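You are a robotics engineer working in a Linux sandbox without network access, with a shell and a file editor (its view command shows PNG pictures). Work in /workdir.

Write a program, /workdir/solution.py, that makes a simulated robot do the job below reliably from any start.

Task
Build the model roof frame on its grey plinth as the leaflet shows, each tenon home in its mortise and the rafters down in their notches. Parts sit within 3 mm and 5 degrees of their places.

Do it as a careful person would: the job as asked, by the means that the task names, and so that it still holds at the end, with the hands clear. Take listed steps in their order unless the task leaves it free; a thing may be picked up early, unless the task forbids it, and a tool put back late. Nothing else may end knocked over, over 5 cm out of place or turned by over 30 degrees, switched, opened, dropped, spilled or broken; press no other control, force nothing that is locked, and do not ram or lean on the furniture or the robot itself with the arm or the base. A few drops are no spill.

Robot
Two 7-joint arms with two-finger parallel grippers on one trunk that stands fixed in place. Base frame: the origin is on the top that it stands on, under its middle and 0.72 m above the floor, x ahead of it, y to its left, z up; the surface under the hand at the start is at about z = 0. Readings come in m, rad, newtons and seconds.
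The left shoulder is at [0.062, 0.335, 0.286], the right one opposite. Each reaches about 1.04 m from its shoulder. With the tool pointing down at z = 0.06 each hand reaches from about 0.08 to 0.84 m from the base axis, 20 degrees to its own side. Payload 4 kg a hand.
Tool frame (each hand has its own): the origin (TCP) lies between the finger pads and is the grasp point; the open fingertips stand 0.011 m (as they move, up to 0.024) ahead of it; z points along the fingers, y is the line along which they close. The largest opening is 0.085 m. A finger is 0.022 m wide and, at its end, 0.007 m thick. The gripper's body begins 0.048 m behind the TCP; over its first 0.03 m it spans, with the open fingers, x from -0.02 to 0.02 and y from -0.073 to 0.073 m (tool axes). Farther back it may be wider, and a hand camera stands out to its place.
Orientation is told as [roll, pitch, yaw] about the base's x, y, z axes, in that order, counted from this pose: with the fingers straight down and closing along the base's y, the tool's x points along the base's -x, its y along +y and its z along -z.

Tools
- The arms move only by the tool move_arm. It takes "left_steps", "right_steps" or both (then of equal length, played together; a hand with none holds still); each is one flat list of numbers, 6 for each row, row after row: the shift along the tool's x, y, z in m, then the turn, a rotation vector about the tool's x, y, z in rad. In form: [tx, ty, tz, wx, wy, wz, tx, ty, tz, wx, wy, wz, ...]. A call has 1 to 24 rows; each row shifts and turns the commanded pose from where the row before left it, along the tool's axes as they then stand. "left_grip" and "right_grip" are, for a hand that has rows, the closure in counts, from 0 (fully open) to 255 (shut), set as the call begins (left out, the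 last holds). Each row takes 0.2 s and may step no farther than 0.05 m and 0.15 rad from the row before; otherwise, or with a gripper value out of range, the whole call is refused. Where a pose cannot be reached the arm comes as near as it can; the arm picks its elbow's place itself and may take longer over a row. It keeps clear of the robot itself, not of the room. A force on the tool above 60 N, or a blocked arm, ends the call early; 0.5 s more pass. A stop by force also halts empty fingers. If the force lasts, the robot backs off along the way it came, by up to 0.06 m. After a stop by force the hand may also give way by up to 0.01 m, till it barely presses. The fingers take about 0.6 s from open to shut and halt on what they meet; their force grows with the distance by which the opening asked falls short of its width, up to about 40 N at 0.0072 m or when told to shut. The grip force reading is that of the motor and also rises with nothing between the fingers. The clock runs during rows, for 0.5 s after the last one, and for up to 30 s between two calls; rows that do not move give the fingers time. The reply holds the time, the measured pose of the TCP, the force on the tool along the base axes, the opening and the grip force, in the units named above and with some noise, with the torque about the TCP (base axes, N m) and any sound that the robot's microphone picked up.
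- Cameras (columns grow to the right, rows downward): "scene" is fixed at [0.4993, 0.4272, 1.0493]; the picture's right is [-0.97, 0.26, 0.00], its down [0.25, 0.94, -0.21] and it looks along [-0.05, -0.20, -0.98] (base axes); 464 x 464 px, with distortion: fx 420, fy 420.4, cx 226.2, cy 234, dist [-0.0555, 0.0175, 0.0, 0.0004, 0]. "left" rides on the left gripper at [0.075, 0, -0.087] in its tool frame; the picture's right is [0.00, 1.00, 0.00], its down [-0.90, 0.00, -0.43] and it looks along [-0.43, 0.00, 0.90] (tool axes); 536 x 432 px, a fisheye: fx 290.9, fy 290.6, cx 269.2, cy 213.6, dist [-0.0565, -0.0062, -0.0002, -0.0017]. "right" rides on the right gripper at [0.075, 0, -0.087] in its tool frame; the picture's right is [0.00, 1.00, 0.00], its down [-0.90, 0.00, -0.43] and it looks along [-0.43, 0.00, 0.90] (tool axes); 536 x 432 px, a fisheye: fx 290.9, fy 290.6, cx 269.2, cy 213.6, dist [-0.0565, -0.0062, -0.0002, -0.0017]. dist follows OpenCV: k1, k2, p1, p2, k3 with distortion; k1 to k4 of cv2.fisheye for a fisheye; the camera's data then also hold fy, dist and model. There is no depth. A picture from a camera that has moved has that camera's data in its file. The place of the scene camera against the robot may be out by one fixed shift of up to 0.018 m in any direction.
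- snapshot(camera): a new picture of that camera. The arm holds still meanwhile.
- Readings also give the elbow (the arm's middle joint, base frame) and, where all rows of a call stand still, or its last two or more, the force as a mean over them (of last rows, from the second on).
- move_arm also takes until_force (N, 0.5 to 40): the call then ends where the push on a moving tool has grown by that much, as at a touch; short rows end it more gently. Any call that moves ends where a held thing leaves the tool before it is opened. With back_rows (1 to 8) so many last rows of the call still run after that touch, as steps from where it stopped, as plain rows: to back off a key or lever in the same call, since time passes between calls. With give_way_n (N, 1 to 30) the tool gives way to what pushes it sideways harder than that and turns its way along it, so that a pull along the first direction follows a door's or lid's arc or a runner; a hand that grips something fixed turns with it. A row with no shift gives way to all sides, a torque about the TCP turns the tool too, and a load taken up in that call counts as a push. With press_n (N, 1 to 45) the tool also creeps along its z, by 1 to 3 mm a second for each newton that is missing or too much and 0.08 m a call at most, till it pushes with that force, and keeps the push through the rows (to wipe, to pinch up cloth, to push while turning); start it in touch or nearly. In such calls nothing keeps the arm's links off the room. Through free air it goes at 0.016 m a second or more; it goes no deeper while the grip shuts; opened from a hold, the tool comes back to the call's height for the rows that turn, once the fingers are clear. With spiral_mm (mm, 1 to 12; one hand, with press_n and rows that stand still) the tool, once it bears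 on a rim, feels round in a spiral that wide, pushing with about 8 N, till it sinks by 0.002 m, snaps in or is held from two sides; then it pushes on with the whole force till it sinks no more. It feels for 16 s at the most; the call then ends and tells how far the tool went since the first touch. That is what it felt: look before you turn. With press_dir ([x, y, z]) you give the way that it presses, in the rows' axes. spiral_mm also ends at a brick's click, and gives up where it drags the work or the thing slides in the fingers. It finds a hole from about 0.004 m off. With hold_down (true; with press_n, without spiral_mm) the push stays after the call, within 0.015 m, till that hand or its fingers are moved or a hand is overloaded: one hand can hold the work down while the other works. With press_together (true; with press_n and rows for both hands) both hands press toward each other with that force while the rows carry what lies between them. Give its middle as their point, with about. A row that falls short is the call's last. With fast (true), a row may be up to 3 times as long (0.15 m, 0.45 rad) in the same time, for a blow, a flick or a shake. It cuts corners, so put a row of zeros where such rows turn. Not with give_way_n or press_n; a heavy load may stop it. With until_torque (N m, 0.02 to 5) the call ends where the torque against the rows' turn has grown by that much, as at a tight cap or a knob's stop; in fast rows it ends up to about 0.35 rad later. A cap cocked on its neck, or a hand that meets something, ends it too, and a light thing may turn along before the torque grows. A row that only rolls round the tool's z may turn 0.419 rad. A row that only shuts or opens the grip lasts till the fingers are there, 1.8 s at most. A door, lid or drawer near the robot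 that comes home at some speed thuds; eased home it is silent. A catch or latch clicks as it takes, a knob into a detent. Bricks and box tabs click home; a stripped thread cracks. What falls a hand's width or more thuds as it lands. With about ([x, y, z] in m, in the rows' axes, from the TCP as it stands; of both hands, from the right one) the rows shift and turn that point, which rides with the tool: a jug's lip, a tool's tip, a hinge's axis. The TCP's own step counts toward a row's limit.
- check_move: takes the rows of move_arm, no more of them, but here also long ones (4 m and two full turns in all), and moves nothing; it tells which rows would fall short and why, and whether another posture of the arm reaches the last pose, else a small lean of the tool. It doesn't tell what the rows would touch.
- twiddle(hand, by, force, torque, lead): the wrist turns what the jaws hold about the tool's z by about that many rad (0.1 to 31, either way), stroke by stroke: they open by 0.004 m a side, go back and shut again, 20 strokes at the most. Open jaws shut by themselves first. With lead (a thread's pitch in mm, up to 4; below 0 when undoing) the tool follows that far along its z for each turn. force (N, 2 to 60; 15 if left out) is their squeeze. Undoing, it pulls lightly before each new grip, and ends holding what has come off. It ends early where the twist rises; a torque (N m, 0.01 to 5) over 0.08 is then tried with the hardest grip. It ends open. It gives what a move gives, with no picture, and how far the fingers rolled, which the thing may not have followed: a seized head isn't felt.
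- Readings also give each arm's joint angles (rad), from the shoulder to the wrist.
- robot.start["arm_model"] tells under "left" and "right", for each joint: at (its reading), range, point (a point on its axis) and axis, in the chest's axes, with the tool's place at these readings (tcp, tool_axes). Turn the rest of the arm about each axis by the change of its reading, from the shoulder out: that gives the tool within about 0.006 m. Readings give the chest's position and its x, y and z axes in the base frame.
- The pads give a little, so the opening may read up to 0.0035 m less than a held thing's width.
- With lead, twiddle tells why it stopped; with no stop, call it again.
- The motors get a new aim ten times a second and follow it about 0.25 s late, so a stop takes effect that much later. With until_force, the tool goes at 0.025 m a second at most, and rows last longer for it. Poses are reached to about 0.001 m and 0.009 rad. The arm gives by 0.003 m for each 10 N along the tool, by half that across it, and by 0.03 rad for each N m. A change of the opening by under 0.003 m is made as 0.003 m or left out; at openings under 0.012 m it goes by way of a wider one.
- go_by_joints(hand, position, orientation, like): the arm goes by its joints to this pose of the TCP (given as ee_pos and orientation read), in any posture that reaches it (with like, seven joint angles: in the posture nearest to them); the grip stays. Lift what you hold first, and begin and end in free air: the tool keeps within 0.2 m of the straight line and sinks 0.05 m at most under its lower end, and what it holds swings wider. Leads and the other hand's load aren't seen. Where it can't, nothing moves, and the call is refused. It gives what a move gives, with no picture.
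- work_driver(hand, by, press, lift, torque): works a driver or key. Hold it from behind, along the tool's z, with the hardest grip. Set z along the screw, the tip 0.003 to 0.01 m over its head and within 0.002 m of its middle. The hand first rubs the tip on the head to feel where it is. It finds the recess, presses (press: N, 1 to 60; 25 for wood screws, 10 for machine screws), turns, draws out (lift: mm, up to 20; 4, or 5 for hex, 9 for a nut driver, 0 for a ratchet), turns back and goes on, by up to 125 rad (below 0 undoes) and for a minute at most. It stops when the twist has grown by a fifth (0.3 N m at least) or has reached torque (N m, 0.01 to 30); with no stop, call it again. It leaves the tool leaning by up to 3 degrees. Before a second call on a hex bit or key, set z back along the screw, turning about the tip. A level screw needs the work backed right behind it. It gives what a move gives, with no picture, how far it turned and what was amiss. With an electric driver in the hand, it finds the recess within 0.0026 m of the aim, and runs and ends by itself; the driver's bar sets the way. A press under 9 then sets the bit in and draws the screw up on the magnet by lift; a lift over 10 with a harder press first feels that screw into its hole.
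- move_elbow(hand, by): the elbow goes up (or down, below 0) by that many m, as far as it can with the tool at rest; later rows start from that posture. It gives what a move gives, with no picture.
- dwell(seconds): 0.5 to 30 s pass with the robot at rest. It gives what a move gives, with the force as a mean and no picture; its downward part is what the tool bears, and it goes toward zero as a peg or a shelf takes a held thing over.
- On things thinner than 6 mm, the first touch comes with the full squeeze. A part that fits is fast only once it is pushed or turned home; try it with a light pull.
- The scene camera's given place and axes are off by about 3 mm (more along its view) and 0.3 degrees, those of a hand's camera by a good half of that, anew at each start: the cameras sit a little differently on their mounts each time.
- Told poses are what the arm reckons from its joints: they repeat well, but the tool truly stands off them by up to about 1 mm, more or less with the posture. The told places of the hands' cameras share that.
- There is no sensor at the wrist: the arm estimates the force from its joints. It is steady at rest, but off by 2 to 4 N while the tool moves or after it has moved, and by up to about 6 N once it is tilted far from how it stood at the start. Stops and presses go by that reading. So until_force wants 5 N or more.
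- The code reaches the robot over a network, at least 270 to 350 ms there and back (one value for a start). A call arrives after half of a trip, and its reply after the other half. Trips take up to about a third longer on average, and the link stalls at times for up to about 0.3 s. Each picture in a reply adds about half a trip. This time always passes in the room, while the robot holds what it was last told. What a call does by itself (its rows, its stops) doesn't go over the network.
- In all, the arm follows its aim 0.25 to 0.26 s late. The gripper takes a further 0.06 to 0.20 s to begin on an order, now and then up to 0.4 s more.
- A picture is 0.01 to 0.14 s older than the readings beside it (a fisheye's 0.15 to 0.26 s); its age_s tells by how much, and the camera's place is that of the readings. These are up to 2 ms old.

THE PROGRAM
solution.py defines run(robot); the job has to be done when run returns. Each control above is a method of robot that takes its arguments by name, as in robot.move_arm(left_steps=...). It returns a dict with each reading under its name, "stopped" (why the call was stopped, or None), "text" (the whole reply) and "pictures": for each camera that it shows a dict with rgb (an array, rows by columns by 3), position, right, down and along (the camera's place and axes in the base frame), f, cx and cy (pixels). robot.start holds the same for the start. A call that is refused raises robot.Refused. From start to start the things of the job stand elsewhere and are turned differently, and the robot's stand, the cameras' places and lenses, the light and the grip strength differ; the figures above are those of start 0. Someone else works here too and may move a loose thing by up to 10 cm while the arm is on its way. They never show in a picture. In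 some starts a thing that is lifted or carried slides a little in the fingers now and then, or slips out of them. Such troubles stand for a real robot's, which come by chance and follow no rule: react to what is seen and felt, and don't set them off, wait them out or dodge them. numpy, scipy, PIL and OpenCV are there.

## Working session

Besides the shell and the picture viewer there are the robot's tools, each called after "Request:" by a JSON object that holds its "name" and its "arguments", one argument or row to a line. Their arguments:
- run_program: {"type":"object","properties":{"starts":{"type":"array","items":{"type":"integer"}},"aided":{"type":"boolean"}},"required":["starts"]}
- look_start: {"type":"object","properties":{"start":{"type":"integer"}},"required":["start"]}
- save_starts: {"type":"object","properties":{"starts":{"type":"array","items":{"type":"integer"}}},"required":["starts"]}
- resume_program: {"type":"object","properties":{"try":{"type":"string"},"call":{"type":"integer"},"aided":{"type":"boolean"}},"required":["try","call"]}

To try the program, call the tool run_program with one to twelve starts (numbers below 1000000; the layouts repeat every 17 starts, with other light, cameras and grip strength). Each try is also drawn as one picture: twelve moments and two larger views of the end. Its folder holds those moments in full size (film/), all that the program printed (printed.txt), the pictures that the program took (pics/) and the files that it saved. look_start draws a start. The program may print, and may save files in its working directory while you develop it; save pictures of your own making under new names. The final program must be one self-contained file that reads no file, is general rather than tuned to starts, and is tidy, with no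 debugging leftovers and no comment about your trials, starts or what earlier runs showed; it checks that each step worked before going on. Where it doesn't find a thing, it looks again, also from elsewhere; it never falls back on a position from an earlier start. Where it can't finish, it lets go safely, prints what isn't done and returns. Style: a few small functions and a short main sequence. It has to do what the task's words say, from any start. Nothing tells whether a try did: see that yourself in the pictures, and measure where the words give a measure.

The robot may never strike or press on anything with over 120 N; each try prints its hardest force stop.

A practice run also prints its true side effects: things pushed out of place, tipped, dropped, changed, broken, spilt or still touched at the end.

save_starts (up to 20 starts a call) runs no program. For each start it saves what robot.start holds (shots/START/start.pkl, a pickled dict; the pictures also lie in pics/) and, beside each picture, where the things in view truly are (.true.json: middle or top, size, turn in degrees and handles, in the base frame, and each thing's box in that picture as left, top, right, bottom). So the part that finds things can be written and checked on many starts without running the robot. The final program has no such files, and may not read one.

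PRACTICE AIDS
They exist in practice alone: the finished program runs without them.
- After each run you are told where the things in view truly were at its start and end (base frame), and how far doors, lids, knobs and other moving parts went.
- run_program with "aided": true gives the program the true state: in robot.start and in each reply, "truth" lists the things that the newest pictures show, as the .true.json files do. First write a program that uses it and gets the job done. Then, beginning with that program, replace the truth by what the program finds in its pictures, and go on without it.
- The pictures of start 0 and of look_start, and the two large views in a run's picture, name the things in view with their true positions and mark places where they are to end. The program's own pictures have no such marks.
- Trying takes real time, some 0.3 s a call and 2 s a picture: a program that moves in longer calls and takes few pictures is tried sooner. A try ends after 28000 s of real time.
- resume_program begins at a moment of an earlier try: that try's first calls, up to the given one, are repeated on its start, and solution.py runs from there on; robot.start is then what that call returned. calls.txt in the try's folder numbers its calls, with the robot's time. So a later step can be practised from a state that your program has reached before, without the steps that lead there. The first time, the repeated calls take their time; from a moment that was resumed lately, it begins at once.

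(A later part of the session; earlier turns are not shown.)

```bash
cd /workdir && cat src/f_plan.py src/h_main.py devhook.py
```

```text
# ---------------------------------------------------------------- the leaflet

class Step:
    """A part's place on the plinth, its joints (mouth, step that carries it) and how deep they go."""

    def __init__(self, shape, pose, depth, joints):
        self.shape, self.pose, self.depth = shape, pose, depth
        self.mouths, self.carriers = np.array([j[0] for j in joints], float), [j[1] for j in joints]


def leaflet():
    posts = {(x, y): Step(LONG, shift(x, y, 45.5), 10, [((x, y, 0), None)]) for x, y in SOCKETS[::-1]}
    ties = {x: Step(TIE, shift(x, 0, 78) @ turn(Z, 90), 31, [((x, y, 101), posts[x, y]) for y in (-55, 55)])
            for x in (85, -85)}
    plates = {y: Step(PURLIN, shift(0, y, 94), 15, [((x, y, 101), posts[x, y]) for x in (-85, 85)]) for y in (-55, 55)}
    kings = {x: Step(SHORT, shift(x, 0, 113), 11, [((x, 0, 86), ties[x])]) for x in (85, -85)}
    ridge = Step(PURLIN, shift(0, 0, 144), 15, [((x, 0, 151), kings[x]) for x in (-85, 85)])
    rafters = [Step(RAFTER, shift(x, 0, 118) @ turn(Z, 90), 8,
                    [((x, -55, 102), plates[-55]), ((x, 55, 102), plates[55]), ((x, 0, 152), ridge)])
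               for x in NOTCHES[::-1]]
    return [*posts.values(), *ties.values(), *plates.values(), *kings.values(), ridge, *rafters]


def equals(shape, T):
    """The poses in which the shape fills the same space."""
    return [T @ turn(Z, yaw) for yaw in range(0, 360, 90 if shape in (LONG, SHORT) else 180)]


def nearest_equal(shape, T, like):
    return min(equals(shape, T), key=lambda pose: norm(gap(pose, like)[3:]))


def misfit(part, T):
    """How far a part is from a pose, in mm and in degrees."""
    error = gap(nearest_equal(part.shape, T, part.T), part.T)
    return norm(error[:3]), np.degrees(norm(error[3:]))


def aligned(T, points, wanted, exact):
    """The pose T moved so that its points come near the wanted ones, and the exact ones onto them."""
    R = np.eye(4)
    R[:3, :3] = Rotation.align_vectors(*(np.vstack([p - p.mean(0), 5 * np.eye(3)]) for p in (wanted, points)))[0].as_matrix()
    return shift(*(wanted - apply(R, points))[exact].mean(0)) @ R @ T


# ---------------------------------------------------------------- grasps and free space

TIP = 24.


def grasp(point, yaw, tilt, depth=0.):
    """The tool's pose with its fingertips so far past a point."""
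    return shift(*point) @ turn(Z, yaw) @ turn(Y, 180 + tilt) @ shift(0, 0, depth - TIP)


def grasps(part):
    """Cost, the tool's pose on the part before and after the fingers shut, and the width between them."""
    if part.shape is RAFTER:
        for yaw, tilt in itertools.product((0, 180), range(-30, 31, 10)):
            yield abs(tilt) / 5, *[grasp((0, 0, 39), yaw, tilt)] * 2, 12
    elif part.shape in (LONG, SHORT):
        below_shoulder = 0, 0, part.shape.boxes[1][0][2, 3] + part.shape.boxes[1][1][2] - 12
        for yaw, tilt, depth in itertools.product(range(0, 360, 90), range(-60, 61, 10), (6, 0)):
            yield abs(tilt) / 5 + 6 - depth, *[grasp(below_shoulder, yaw, tilt, depth)] * 2, 18
    else:
        face = max(range(0, 360, 90), key=lambda roll: (part.T @ turn(X, roll))[2, 2])
        wide, tall = (8, 9) if face % 180 else (9, 8)
        upright = turn(X, face)
        for lean, catch in itertools.product(range(-33, 34, 3), (13, 10, 7.5, 5.5, 3.5)):
            sin, cos, leaning = abs(np.sin(np.radians(lean))), np.cos(np.radians(lean)), turn(X, face + lean)
            for along, yaw, tilt in itertools.product(np.linspace(-.75, .75, 7), (0, 180), (0, -15, 15, -30, 30)):
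                height = tall * cos - wide * sin - catch + 11 * abs(np.sin(np.radians(tilt)))
                hold = grasp((along * part.shape.high[0], 0, height), yaw, tilt)
                cost = abs(lean) + abs(tilt) / 4 + 10 * abs(along) + (abs(catch - 5.5) if face else 90 / catch - 7)
                yield cost, leaning @ hold, upright @ hold, 2 * (wide * cos + tall * sin)


def is_firm(shape, hold):
    """Whether a grasp is good enough to fit the part with."""
    x, y, z = apply(hold, (0, 0, TIP))
    return shape not in (TIE, PURLIN) or abs(x) < 40 and z < 1 and abs(hold[1, 1]) > .998 and hold[2, 2] < -.94


def wire(boxes, step=9.):
    """Points along the edges of the boxes."""
    points = []
    for (frame, half), axis in itertools.product(boxes, range(3)):
        ticks = [np.linspace(-h, h, 2 + int(2 * h / step) * (i == axis)) for i, h in enumerate(half)]
        points.append(apply(frame, np.stack(np.meshgrid(*ticks), -1).reshape(-1, 3)))
    return np.vstack(points)


class Body:
    """Boxes and their edges, for measuring gaps."""

    def __init__(self, boxes, ground=()):
        self.solids, self.boxes, self.points = boxes, boxes + list(ground), wire(boxes)

    def gap_to(self, other, T):
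        """Least distance to another body at the pose T."""
        seen = apply(inv(T), self.points)
        near = ((seen > other.points.min(0) - 30) & (seen < other.points.max(0) + 30)).all(1)
        return min(distance(apply(T, other.points), self.boxes), distance(seen[near], other.boxes) if near.any() else 30)


@functools.cache
def body_of_hand(opening):
    return Body(hand_boxes(opening))


def holder_boxes(part):
    """The piece of rack or stand under an upright post or rafter pair."""
    size = {LONG: (64, 64, 12), SHORT: (64, 64, 12), RAFTER: (196, 56, 20)}.get(part.shape)
    foot = shift(*part.T[:2, 3], 9) @ turn(Z, heading(part.T))
    return placed(foot, [box((0, 0, size[2] / 2), size)]) if size and part.T[2, 2] > .9 else []


def cheapest(options, surcharge):
    """Total cost and the option (cost, ...) for which it is about the least; (inf, None) if none will do."""
    best, patience = (np.inf, None), 12
    for option in sorted(options, key=lambda option: option[0]):
        if option[0] >= best[0] or patience == 0:
            break
        total = option[0] + surcharge(*option[1:])
        patience -= total < np.inf
        if total < best[0]:
            best = total, option
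    return best


def park(arm):
    """Takes the idle arm up and out of the way."""
    arm.move(shift(0, 0, 380 - arm.aim[2, 3]) @ arm.aim, pointing_down(330, -230, 400, -20))


def run(robot):
    job, steps = Job(robot), leaflet()
    if not restore(job, steps):  # dbg
     park(Arm(robot, 'right'))
     job.survey(steps[0])
    troubles = 0
    for attempt in range(45):
        step = next((step for step in steps if step not in job.built), None)
        if step is None:
            return print('The frame is built.')
        checkpoint(job, steps, step, troubles)  # dbg
        try:
            job.build(step)
        except Trouble as trouble:
            print('Trouble:', trouble)
            troubles += 1
            checkpoint(job, steps, step, troubles)  # dbg
            job.recover(step)
    print('Not done: the', step.shape.name, 'and what follows it')


# ---- development hooks
import pickle, time, traceback
np.set_printoptions(precision=2, suppress=True, linewidth=200)
LOG, STATE, SAVES = [], {'n': 0}, {}
CFG = dict(troubles=1, resume=None, until=99)
#CFG
SH = {s.name: s for s in (PLINTH, LONG, SHORT, TIE, PURLIN, RAFTER)}
class Abort(Exception): pass
def show(T): return '%s %s' % (T[:3, 3].round(1), Rotation.from_matrix(T[:3, :3]).as_euler('xyz', degrees=True).round(1))
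def deg(g): return np.r_[g[:3], np.degrees(g[3:])]
def checkpoint(job, steps, step, troubles):
    pk = lambda p: p and (p.shape.name, p.T.copy(), p.held)
    SAVES[STATE['n']] = dict(aim=job.arm.aim, mount=job.arm.mount.T, white=job.arm.mount.white, mat=job.mat, mat_size=job.mat_size, plinth=pk(job.plinth), held=pk(job.held),
        built=[(steps.index(s), pk(p)) for s, p in job.built.items()], loose=[pk(p) for p in job.loose], holders=job.holders, tours=job.tours, last={k: v for k, v in STATE['last'].items() if k != 'pictures'})
    pickle.dump(dict(saves=SAVES, start=STATE['start']), open('saves.pkl', 'wb'))
    print('STEP', steps.index(step), step.shape.name, 'call', STATE['n'], 'clock', STATE['last']['clock'], 'real', round(time.time() - STATE['t']))
    if troubles >= CFG['troubles'] or steps.index(step) >= CFG['until']: raise Abort
def restore(job, steps):
    STATE['job'] = job
    if not CFG['resume']: return False
    s = STATE['saved']; un = lambda p: p and Part(SH[p[0]], p[1], p[2])
    job.arm.read(s['last']); STATE['last'] = s['last']; job.arm.aim = s['aim']; job.arm.mount.T = s['mount']; job.arm.mount.white = s['white']
    job.mat, job.mat_size, job.plinth, job.held, job.holders, job.tours = s['mat'], s['mat_size'], un(s['plinth']), un(s['held']), s['holders'], s['tours']
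    job.built = {steps[i]: un(p) for i, p in s['built']}; job.loose = [un(p) for p in s['loose']]
    if CFG.get('recover'): job.recover(next(s for s in steps if s not in job.built))
    return True
class Spy:
    def __init__(s, robot): s.r, s.start, s.Refused = robot, STATE['start'], robot.Refused; STATE['last'] = robot.start
    def __getattr__(s, name):
        def call(**kw):
            r = getattr(s.r, name)(**kw); STATE['n'] += 1
            if name == 'snapshot':
                job = STATE.get('job')
                world = [(p.shape.name, p.T.copy(), p.held) for p in job.parts] if job else None
                LOG.append(dict(n=STATE['n'], cam=kw['camera'], pic=dict(r['pictures'][kw['camera']]), truth=r.get('truth'), world=world, mount=job.arm.mount.T.copy() if job else None,
                                read={k: v for k, v in STATE['last'].items() if k not in ('pictures', 'truth', 'arm_model')}))
            elif 'clock' in r:
                STATE['last'] = r
                if r['stopped'] and 'as was asked' not in r['stopped'] or 'reach' in r['text'] or 'sound' in r['text'] or 'heard' in r['text']:
                    print('  !!', STATE['n'], r['clock'], [l for l in r['text'].split('\n') if not l.startswith(('left_', 'right_', 'chest', 'clock', 'left joints', 'right joints'))], np.degrees(r['left_joint angles']).round(), r['left_width'], r['left_ee_pos'])
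            return r
        return call
_run = run
def run(robot):
    import sys
    STATE['start'] = robot.start
    if CFG['resume']:
        d = pickle.load(open('/workdir/runs/%s/saves.pkl' % CFG['resume'][0], 'rb'))
        STATE['start'], STATE['saved'], STATE['n'] = d['start'], d['saves'][CFG['resume'][1]], CFG['resume'][1]
    STATE['t'] = time.time(); spy = Spy(robot); out = sys.stdout; sys.stdout = open('debug.txt', 'w', buffering=1)
    try: _run(spy)
    except Abort: print('aborted')
    except Exception: print(traceback.format_exc())
    finally:
        sys.stdout = out
        lines = open('debug.txt').readlines()
        print(''.join([l[:150].rstrip() + '\n' for l in lines[:-1] if l.startswith('Trouble')][:6] + lines[-1:])[:900], end='')
        pickle.dump(dict(log=LOG, start=STATE['start']), open('log.pkl', 'wb'))
        print('real', round(time.time() - STATE['t']), 'cpu', round(time.process_time()), 'calls', STATE['n'], 'pics', len(LOG))
```

```bash
cd /workdir && cat src/g_job.py
```

```text
# ---------------------------------------------------------------- the work

COUNTS = {RAFTER: 4, LONG: 4, PURLIN: 3, TIE: 2, SHORT: 2}
SURVEY = [(-205, 10, 190, -90), (10, 20, 190, -90), (200, 0, 170, -90),
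          (180, -10, 170, -260), (-20, 10, 190, -260), (-170, 50, 200, -180)]


class Job:
    """What is known of the table, and the moves that build the frame."""

    def __init__(self, robot):
        self.robot, self.arm = robot, Arm(robot, 'left')
        self.mat = self.plinth = self.held = None
        self.loose, self.built, self.holders, self.tours = [], {}, [], 0

    @property
    def parts(self):
        return [part for part in (self.plinth, *self.built.values(), *self.loose, self.held) if part]

    def place_of(self, step):
        return self.plinth.T @ step.pose

    # ------------------------------------------------------------ moving

    def room(self, without=None):
        """Everything the hand could touch, with table and mat counted 3 mm low."""
        ground = [box((500, 0, -53), (2000, 2000, 100)), box((*self.arm.shoulder[:2], 150), (130, 130, 420))]
        ground += placed(self.mat, [box((0, 0, -8), (*self.mat_size, 10))])
        solid = [b for part in self.parts if part is not without and not part.held for b in part.boxes()]
        return Body(solid + self.holders, ground)

    def hand(self):
        return Body(hand_boxes(self.arm.opening) + (self.held.boxes() if self.held else []))

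    def go(self, *poses, **options):
        """Moves the tool; any stop but a touch that was asked for is trouble."""
        stop = self.arm.move(*poses, **options)
        if stop and 'as was asked' not in stop:
            raise Trouble(stop)
        return stop

    def travel(self, goal, opening=None):
        """Goes up, across at the least height that clears everything, and down."""
        arm, room, hand = self.arm, self.room(), self.hand()
        arm.raise_elbow()
        for height in np.arange(min(arm.aim[2, 3], goal[2, 3]), 420, 15):
            A, B = (arm.within_reach(shift(0, 0, max(0, height - T[2, 3])) @ T) for T in (arm.aim, goal))
            margin = 6 if norm(gap(A, B) * (1, 1, 1, 200, 200, 200)) < 100 else 16
            if all(room.gap_to(hand, arm.within_reach(T)) > margin for T in [A, B] + arm.between(A, B, 15)):
                return self.go(A, *map(arm.within_reach, arm.between(A, B)), goal, opening=opening)
        raise Trouble('no free way')

    # ------------------------------------------------------------ looking

    def locate_mat(self):
        picture = self.robot.snapshot(camera='scene')['pictures']['scene']
        found = find_mat(View(picture, np.eye(4), Frame(camera_pose(picture))))
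        if found is None or found[1] < 300:
            raise Trouble('the mat is not in view')
        self.mat, self.mat_size = found[0], np.array(found[1:])

    def locate_plinth(self, views):
        """Fits the plinth where it was or where its colour shows; the first fit also calibrates the camera."""
        mount, old = self.arm.mount, self.plinth
        guesses = [old.T] * bool(old) if old else []
        guesses += (find_plinth(views, self.mat) or [])[:1]
        for guess in guesses:
            plinth = Part(PLINTH, guess)
            cover = [Part(p.shape, guess @ inv(old.T) @ p.T) for p in self.built.values()] + [self.held] * bool(self.held)
            camera = {} if old else {mount: spread(3, .5)}
            adjust(views, [plinth], {plinth: spread((8, 8, 4), (.3, .3, 3)), **camera}, cover, (10, 8, 6, 5, 4, 3, 2, 2))
            adjust(views, [plinth], {plinth: spread(5, (.1, .1, 2)), **camera, **{v: spread(.5, .1) for v in views}}, cover)
            if support(views, plinth, cover)[0] > .5:
                break
        else:
            raise Trouble('the plinth is not in view')
        for part in self.built.values():
            part.T = plinth.T @ inv(old.T) @ part.T
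        if not old:
            patch = apply(plinth.T, ground_points((-60, 60, -40, 20), 10, 0)).reshape(-1, 3)
            mount.white = np.median(np.vstack([view.sample(view.project(patch)) for view in views]), 0)
        self.plinth = plinth

    def tour(self):
        """Pictures of the whole table, from other places each time."""
        if self.mat is None:
            self.locate_mat()
        top = max([122] + [apply(part.T, part.shape.points)[:, 2].max() for part in self.built.values()])
        top += self.hand().points[:, 2].max() + 30
        aside = min(self.tours, 1) * 30 * np.array([np.cos(2.4 * self.tours), np.sin(2.4 * self.tours)])
        self.tours += 1
        raised = self.arm.within_reach(shift(0, 0, max(0, top + 20 - self.arm.aim[2, 3])) @ self.arm.aim)
        self.go(raised, opening=None if self.held else 85)
        views = []
        for x, y, z, yaw in SURVEY:
            self.arm.raise_elbow()
            self.go(self.arm.within_reach(self.mat @ pointing_down(*(aside + (x, y)), max(z, top), yaw)))
            views.append(self.arm.look())
        return views

    def survey(self, step):
        """Finds the plinth, what stands built on it, and the loose parts; the step's kind is also sought lying down."""
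        views = self.tour()
        self.locate_plinth(views)
        self.loose = []
        for done in [*self.built, step][::-1]:
            part = self.built.pop(done, None) or Part(step.shape, self.place_of(step))
            if self.is_seated(done, part, best_views(views, part.T, 4)):
                self.built[done] = part
        evidence = Evidence(views, (100, 1050, -20, 440))
        for shape, poses in [(shape, standing_poses) for shape in COUNTS] + [(step.shape, fallen_poses)]:
            missing = COUNTS[shape] - sum(part.shape is shape for part in self.parts)
            if missing > 0:
                self.loose += find_parts(evidence, shape, poses(shape, self.plinth.T), missing, self.parts)
        if not self.holders:
            self.holders = [b for part in self.loose for b in holder_boxes(part)]
        print('survey', STATE['n'], len(self.built), ' '.join('%s(%d,%d,%d,t%d)' % (p.shape.name[0], *p.T[:3, 3], round(np.degrees(np.arccos(p.T[2, 2])))) for p in self.loose))  # dbg

    def measure(self, views, spreads=None):
        """Fits the views to the plinth and what is built, and any given parts ({part: spread}) to the views."""
        free = {**{view: spread(.6, .06) for view in views}, **(spreads or {})}
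        adjust(views, list(dict.fromkeys([self.plinth, *self.built.values(), *(spreads or {})])), free, self.parts)

    def is_seated(self, step, part, views):
        """Whether the pictures show the part at home in the step's place."""
        adjust(views, [part], {part: spread(1.2, 1.5)}, self.parts)
        mm, degrees = misfit(part, self.place_of(step))
        share = support(views, part, self.parts)[0]
        print('  seated %s %.2f' % (part.shape.name, share), deg(gap(nearest_equal(part.shape, self.place_of(step), part.T), part.T)))  # dbg
        place = nearest_equal(part.shape, self.place_of(step), part.T)
        part.T = place @ twist(gap(place, part.T) * (1, 1, 0, 0, 0, 1))
        return share > .45 and mm < 2.5 and degrees < 4.8

    def feel(self, view):
        """Updates the held part's pose in the fingers from a picture."""
        part, before = self.held, self.held.T
        fits = []
        for slid, tipped in [(0, 0)] + list(itertools.product((0, 4, 9), (0, -5, 5, -12, 12))):
            part.T = shift(0, 0, slid + 12) @ turn(Y, tipped) @ shift(0, 0, -12) @ before
            adjust([view], [part], {part: in_fingers(part.T, *((3, 4) if fits else (.3, .4)))}, self.parts)
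            share = support([view], part, self.parts)[0]
            fits.append((share + .08 * (not fits), part.T))
            if len(fits) == 2 and max(fit[0] for fit in fits) > .75:
                break
        share, part.T = max(fits, key=lambda fit: fit[0])
        if len(fits) > 2 or norm(deg(gap(inv(before), inv(part.T)))) > .8: print('    feel', len(fits), np.array([share] + [f[0] for f in fits[:2]]), deg(gap(inv(before), inv(part.T))))  # dbg
        if share < .35 or self.arm.opening < 5:
            raise Trouble('the %s is not in the fingers as it should be' % part.shape.name)

    # ------------------------------------------------------------ planning

    def awkwardness(self, room, hand, poses):
        """Cost of tool poses by their reach and their room; inf if one will not do."""
        if not all(T[2, 2] < -.4 and self.arm.reaches(T) for T in poses):
            return np.inf
        space = min(room.gap_to(hand, T) for T in poses)
        span, _, roll = self.arm.posture(poses[0])
        return np.inf if space < 1.5 else 2 * max(0, 5 - space) + max(0, abs(roll) - 110) / 10 + max(0, 320 - span) / 12

    def rests(self, part):
        """Cost and pose for setting a beam down on the mat. Set down leaning, it falls onto its next face."""
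        if part.shape not in (TIE, PURLIN):
            return []
        room, body, spots = self.room(part), Body(part.shape.boxes[:1]), []
        for x, y, yaw in itertools.product(range(-200, 300, 20), range(-126, 127, 14), (0, 90)):
            T = self.mat @ shift(x, y, 0) @ turn(Z, yaw)
            corner = abs(apply(turn(Z, yaw), part.shape.high)[:2]) + (abs(x), abs(y))
            if (corner < self.mat_size / 2 - 8).all() and 250 < norm(T[:2, 3] - self.arm.shoulder[:2]) < 700:
                spots.append((min(35, distance(apply(T @ shift(0, 0, 12), body.points), room.solids)), T))
        spots = sorted([spot for spot in spots if spot[0] > 15], key=lambda spot: -spot[0])[:12]
        lying = 90 * round(np.arccos(-part.T[2, 2] if part.held else min(part.T[2, 2], 1)) / (np.pi / 2))
        rolls = [(12, lying - 50), (100, lying)] if lying else [(50, 0)]
        return [(cost - space / 3, T @ resting(part.shape, turn(Z, yaw) @ turn(X, side * roll), 0))
                for space, T in spots for yaw in (0, 180) for side in (-1, 1) for cost, roll in rolls]

    def destination(self, step, hold, width, room, rests):
        """Cost and choice of where a part held so goes next: to its place, or to a rest to be gripped anew."""
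        hand = body_of_hand(round(width) + 3)
        places = [(0 if is_firm(step.shape, hold) else 200, T) for T in equals(step.shape, self.place_of(step))]
        return cheapest(places + rests, lambda T: self.awkwardness(room, hand, [T @ hold, shift(0, 0, 45) @ T @ hold]))

    def plan(self, step, part):
        """Cost and choice of the best grasp on a part."""
        room, rests = self.room(part), self.rests(part)
        onward = {}

        def surcharge(reach, hold, width, slack):
            T = part.T @ reach
            cost = self.awkwardness(room, body_of_hand(round(width + slack)), [T, T @ shift(0, 0, -20), T @ shift(0, 0, -50)])
            if cost < np.inf and hold.tobytes() not in onward:
                onward[hold.tobytes()] = self.destination(step, hold, width, room, rests)[0]
            return cost + onward.get(hold.tobytes(), np.inf)

        options = [(cost + extra, reach, hold, width, slack) for cost, reach, hold, width in grasps(part)
                   for extra, slack in ((0, 12), (3, 5))]
        return cheapest(options, surcharge)

    # ------------------------------------------------------------ handling

    def choose(self, step):
        """The loose part that is easiest to take for this step, and its grasp."""
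        parts = [part for part in self.loose if part.shape is step.shape]
        for part in sorted(parts, key=lambda part: abs(norm(part.T[:2, 3] - self.arm.shoulder[:2]) - 400) - 999 * (part.T[2, 2] > .9)):
            cost, choice = self.plan(step, part)
            if choice:
                return part, choice
        raise Trouble('no %s that can be taken' % step.shape.name)

    def approach(self, step):
        """Hovers over a part until the picture shows it where the grasp was planned."""
        for attempt in range(3):
            part, (cost, reach, hold, width, slack) = self.choose(step)
            print('  pick', show(part.T), 'cost %.1f' % cost, show(reach @ turn(Y, 180)), round(width), slack)  # dbg
            self.travel(part.T @ reach @ shift(0, 0, -50), opening=width + slack)
            view, before = self.arm.look(), part.T
            adjust([view], [part], {part: loosely(part.T, 2, 1.5)}, self.parts)
            share = support([view], part, self.parts)
            print('  hover %.2f %d' % share, deg(gap(before, part.T)))  # dbg
            if share[0] < .45:
                break
            if max(misfit(part, before)) < 3:
                return part, part.T @ reach, hold, width + slack
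        raise Trouble('the %s is not where it was seen' % step.shape.name)

    def pick(self, step):
        part, pose, hold, opening = self.approach(step)
        self.go(pose @ shift(0, 0, -22))
        if self.go(pose, until_force=18) and norm(gap(self.arm.told, pose)[:3]) > 4:
            raise Trouble('the fingers met something')
        self.go(pose, opening=0)
        self.loose.remove(part)
        self.held = Part(part.shape, twist(gap(self.arm.told, pose) * (1, 0, 1, 0, 1, 0)) @ inv(hold), held=True)
        print('  gripped', self.arm.opening, deg(gap(self.arm.told, pose)), self.arm.force)  # dbg
        self.go(self.arm.within_reach(shift(0, 0, 25) @ pose), step=12)
        if not 9 < self.arm.opening < opening:
            raise Trouble('the grasp missed')

    def release(self, by):
        """Lets go of the part and draws the fingers back."""
        self.go(self.arm.aim, opening=self.arm.opening + by)
        self.held, back = None, self.arm.aim @ shift(0, 0, -25)
        self.go(back, self.arm.within_reach(shift(0, 0, 30) @ back), step=15)

    def set_down(self, T):
        """Lowers the held beam onto the mat at the pose T, lets go and sees how it lies."""
        shape = self.held.shape
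        self.travel(shift(0, 0, 15) @ T @ inv(self.held.T))
        self.feel(self.arm.look())
        self.go(shift(0, 0, -1.5) @ T @ inv(self.held.T), until_force=8)
        print('  down', deg(gap(T, self.arm.told @ self.held.T)), self.arm.force)  # dbg
        self.release(4)
        views = []
        for side in (-1, 1):
            self.travel(self.arm.within_reach(pointing_down(*T[:2, 3], 110, heading(T) % 180 - 270) @ shift(-30, 50 * side, 0)), opening=85)
            views.append(self.arm.look())
        poses = [resting(shape, turn(Z, heading(T) + yaw), 9) for yaw in range(-15, 16)]
        area = T[0, 3] - 50, T[0, 3] + 50, T[1, 3] - 50, T[1, 3] + 50
        self.loose += find_parts(Evidence(views, area), shape, poses, 1, self.parts)
        print('  lies', show(self.loose[-1].T))  # dbg

    def mouths(self, step, hover):
        """Where the step's joints are now, from pictures taken beside them."""
        carriers = [self.built[carrier] for carrier in step.carriers if carrier]
        views = []
        for side in (-1, 1) * (len(carriers) > 1):
            self.travel(self.arm.within_reach(hover @ shift(-45, 35 * side, -10)))
            views.append(self.arm.look())
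            self.feel(views[-1])
        if views:
            self.measure(views, {part: spread((.4, .4, .02), (.08, .08, 1)) for part in carriers})
        mouths = apply(self.plinth.T, step.mouths)
        for i, carrier in enumerate(step.carriers):
            if carrier:
                T = self.built[carrier].T
                mouths[i, :2] = apply(T @ inv(nearest_equal(carrier.shape, self.place_of(carrier), T)), mouths[i])[:2]
        if carriers: print('  mouths', (apply(inv(self.plinth.T), mouths) - step.mouths)[:, :2].ravel())  # dbg
        return mouths

    def fit(self, step, place):
        """Feels the held part into its joints, one after the other, and pushes it home; returns its pose."""
        hover = shift(0, 0, step.depth + 14) @ place
        mouths = self.mouths(step, hover @ inv(self.held.T))
        ends = apply(self.plinth.T, step.mouths) - step.depth * Z
        self.travel(hover @ inv(self.held.T))
        inside, pushes = np.zeros(len(mouths), bool), 0
        for attempt in range(25):
            view = self.arm.look()
            self.feel(view)
            self.measure([view])
            pose = view.T @ self.held.T
            offsets = apply(pose @ inv(place), ends) - mouths
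            heights = offsets[:, 2]
            inside = heights < np.where(inside, -1.5, -2.6)
            print('   ', STATE['n'], (offsets @ self.plinth.T[:3, :3]).ravel(), 'F', self.arm.force, 'err', deg(gap(self.arm.aim, self.arm.told))[:3], 'view', gap(view.told, view.T)[:3], '%.2f' % support([view], self.plinth, self.parts)[0])  # dbg
            if support([view], self.plinth, self.parts)[0] < .3:
                raise Trouble('the plinth is not where it was')
            if pushes and heights.max() < 1 + .4 * pushes - step.depth:
                return pose

            def tool(heights, exact, aside=np.zeros(3)):
                wanted = mouths + np.outer(heights, Z) + np.outer(~inside, aside)
                return view.told @ inv(view.T) @ aligned(place, ends, wanted, exact) @ inv(self.held.T)

            if inside.all() and pushes < 5:
                level = np.ones(len(mouths))
                self.go(tool(level * heights.mean() - 1, inside), tool(level * (-step.depth - 2), inside), until_force=10)
                pushes += 1
                continue
            sought = ~inside if len(inside) != 2 else np.arange(2) == np.argmin(inside)
            if not sought.any():
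                break
            aside = .25 * np.sqrt(attempt) * np.array([np.cos(2.4 * attempt), np.sin(2.4 * attempt), 0])
            over = np.where(inside, -6., 2.5)
            lifted = shift(0, 0, 3 * (heights.min() < 2 and not inside.any())) @ self.arm.told
            self.go(lifted, *[tool(over, sought, aside)] * 2, tool(np.where(sought, -4.5, over), sought, aside), step=10)
            pushes = 0
        raise Trouble('the %s does not go in' % step.shape.name)

    def build(self, step):
        """One go at a step: the part is fitted, or else laid so that it can be gripped better."""
        if not self.held:
            self.pick(step)
        self.feel(self.arm.look())
        rests = self.rests(self.held)
        cost, choice = self.destination(step, inv(self.held.T), self.arm.opening, self.room(), rests)
        if choice is None:
            raise Trouble('the %s cannot be brought anywhere as it is held' % step.shape.name)
        print('  destination %.1f' % cost, show(choice[1]), 'hold', show(inv(self.held.T) @ turn(Y, 180)))  # dbg
        if any(choice is rest for rest in rests):
            return self.set_down(choice[1])
        part = Part(step.shape, self.fit(step, choice[1]))
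        self.release(9)
        view = self.arm.look()
        self.measure([view])
        if not self.is_seated(step, part, [view]):
            raise Trouble('the %s is not seated' % step.shape.name)
        self.built[step] = part

    def recover(self, step):
        """Gets the hand clear after trouble and looks at everything anew."""
        if self.held:
            self.arm.move(self.arm.aim, opening=0)
            if self.arm.opening < 5:
                self.held = None
        self.arm.move(self.arm.within_reach(shift(0, 0, 40) @ self.arm.aim))
        self.survey(step)
```

```bash
cd /workdir; cat dev.py t9.py pv.py tr.py; ls runs
```

```text
import glob,pickle,sys
for f in sorted(glob.glob('/workdir/src/*.py')): exec(compile(open(f).read(),f,'exec'))
from vlib import load,sheet,rect,grid
np.set_printoptions(precision=2,suppress=True,linewidth=170)
def told_tool(r,s='left'):
    T=shift(*np.array(r[s+'_ee_pos'])*1000); T[:3,:3]=Rotation.from_euler('xyz',r[s+'_orientation']).as_matrix()@np.diag([-1.,1,-1]); return T
def draw(view,parts,others=(),s=2,crop=None):
    im=cv2.resize(view.rgb[...,::-1].astype(np.uint8),None,fx=s,fy=s,interpolation=cv2.INTER_CUBIC)
    for p in parts:
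        idx=visible(view,p,[*parts,*others])
        if not len(idx): continue
        pts,sl,off,w=edge_terms(view,p,idx,1.5); uv=view.project(pts)
        for (u,v),o,ww in zip(uv,off,w):
            cv2.circle(im,(int(((u+.5)*s-.5)*16),int(((v+.5)*s-.5)*16)),16,(255,255,0) if ww>.2 else (255,0,255),-1,cv2.LINE_AA,4)
    if crop is not None: im=im[crop[1]*s:crop[3]*s,crop[0]*s:crop[2]*s]
    return im
def show(T): 
    return '%s %s'%(T[:3,3],Rotation.from_matrix(T[:3,:3]).as_euler('xyz',degrees=True))
def deg(g): return np.r_[g[:3],np.degrees(g[3:])]
class Fake:
    def __init__(s,start): s.start=start
def load_run(run):
    d=pickle.load(open(f'/workdir/runs/{run}/log.pkl','rb')); arm=Arm(Fake(d['start']),'left'); views=[]
    for e in d['log']:
        if e['cam']=='scene': v=View(e['pic'],np.eye(4),Frame(camera_pose(e['pic'])))
        else:
            arm.read(e['read']); v=View(e['pic'],arm.told,arm.mount,arm.opening)
        v.e=e; views.append(v)
    return d,arm,views
from dev import *
import time
STATE={}
def setup(run):
    d,arm,V=load_run(run); job=Job(Fake(d['start']))
    for v in V[1:]: v.mount=job.arm.mount
    m=find_mat(V[0]); job.mat,job.mat_size=m[0],np.array(m[1:])
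    return d,job,V
SH={s.name:s for s in (PLINTH,LONG,SHORT,TIE,PURLIN,RAFTER)}
def world(v): return [Part(SH[n],T.copy(),h) for n,T,h in v.e['world']]
src=open('src/c_vision.py').read()
if __name__=='__main__':
  for run,ns in (('008_start0',(37,58,79,104,117,119,121)),('008_start2',(29,31,33,35))):
    for g in (1,1.5,2.2,3):
        d,job,V=setup(run)
        V=[v for v in V if v.e['n']<125]
        for v in V: v.rgb=(255*(v.rgb/255)**g*(1.4**(g-1))).astype(np.float32)
        job.locate_plinth(V[1:7]); P=job.plinth; out=[]
        for v in V[7:]:
            if v.e['n'] not in ns: continue
            W=world(v); old=W[0]
            for p in W[1:]:
                if not p.held: p.T=P.T@inv(old.T)@p.T
            W[0]=P
            B=[p for p in W if p.shape is LONG and (p.held or p.T[0,3]>380)]
            adjust([v],[P]+B,{v:spread(.6,.06),**{p:spread(3,2) for p in B}},W)
            out+=['%.1f'%((inv(P.T)@v.pose_of(p))[2,3]-45.5) for p in B]+['|']
        print(run,g,P.T[:3,3],deg(gap(inv(job.arm.told)@camera_pose(d['start']['pictures']['left']),job.arm.mount.T)),*out)
  d,job,V=setup('008_start0')
  for v in V[1:150:6]: print(v.e['n'],np.degrees(v.e['read']['left_joint angles']).round(),v.e['read']['left_elbow'],v.told[:3,3])
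from t9 import *
def views(run):
    d,arm,V=load_run(run)
    for v in V:
        if v.e['cam']!='scene': v.mount=Frame(v.e['mount'])
    return {v.e['n']:v for v in V}
if __name__=='__main__':
    ims=[]
    for a in sys.argv[2:]:
        run,ns=a.split(':'); V=views(run)
        for n in map(int,ns.split(',')):
            v=V[n]; W=world(v)
            ims.append(draw(v,[p for p in W if p.held or norm(p.T[:2,3]-v.T[:2,3])<200],W,3,eval(sys.argv[1])))
    sheet('v/a.png',ims,min(4,len(ims)),min(1,1900/ims[0].shape[1]/min(4,len(ims))))
import pickle,sys,numpy as np
# prints changes of truth over a run
d=pickle.load(open(f'runs/{sys.argv[1]}/log.pkl','rb')); seen=[]
for e in d['log']:
    t=e['truth']
    if not t: continue
    things=t['things'] if isinstance(t,dict) and 'things' in t else t
    if isinstance(things,dict): things=[x for v in things.values() for x in (v['things'] if isinstance(v,dict) else v)]
    for x in things:
        c=np.array(x['centre'])*1000
        if len(sys.argv)>2 and sys.argv[2] not in x['name']: continue
        if not any(n==x['name'] and np.linalg.norm(c-p)<2.5 for n,p in seen):
            seen.append((x['name'],c))
            if e['n']>15: print(e['n'],e['read']['clock'],x['name'],c.round(),x['yaw'],x['tilt'],'tool',np.array(e['read']['left_ee_pos'])*1000)
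002_start1
003_start0
004_start0
005_start0
006_start1
006_start3
006_start4
007_start11
007_start12
007_start13
007_start16
008_start0
008_start2
009_start0
009_start4
```

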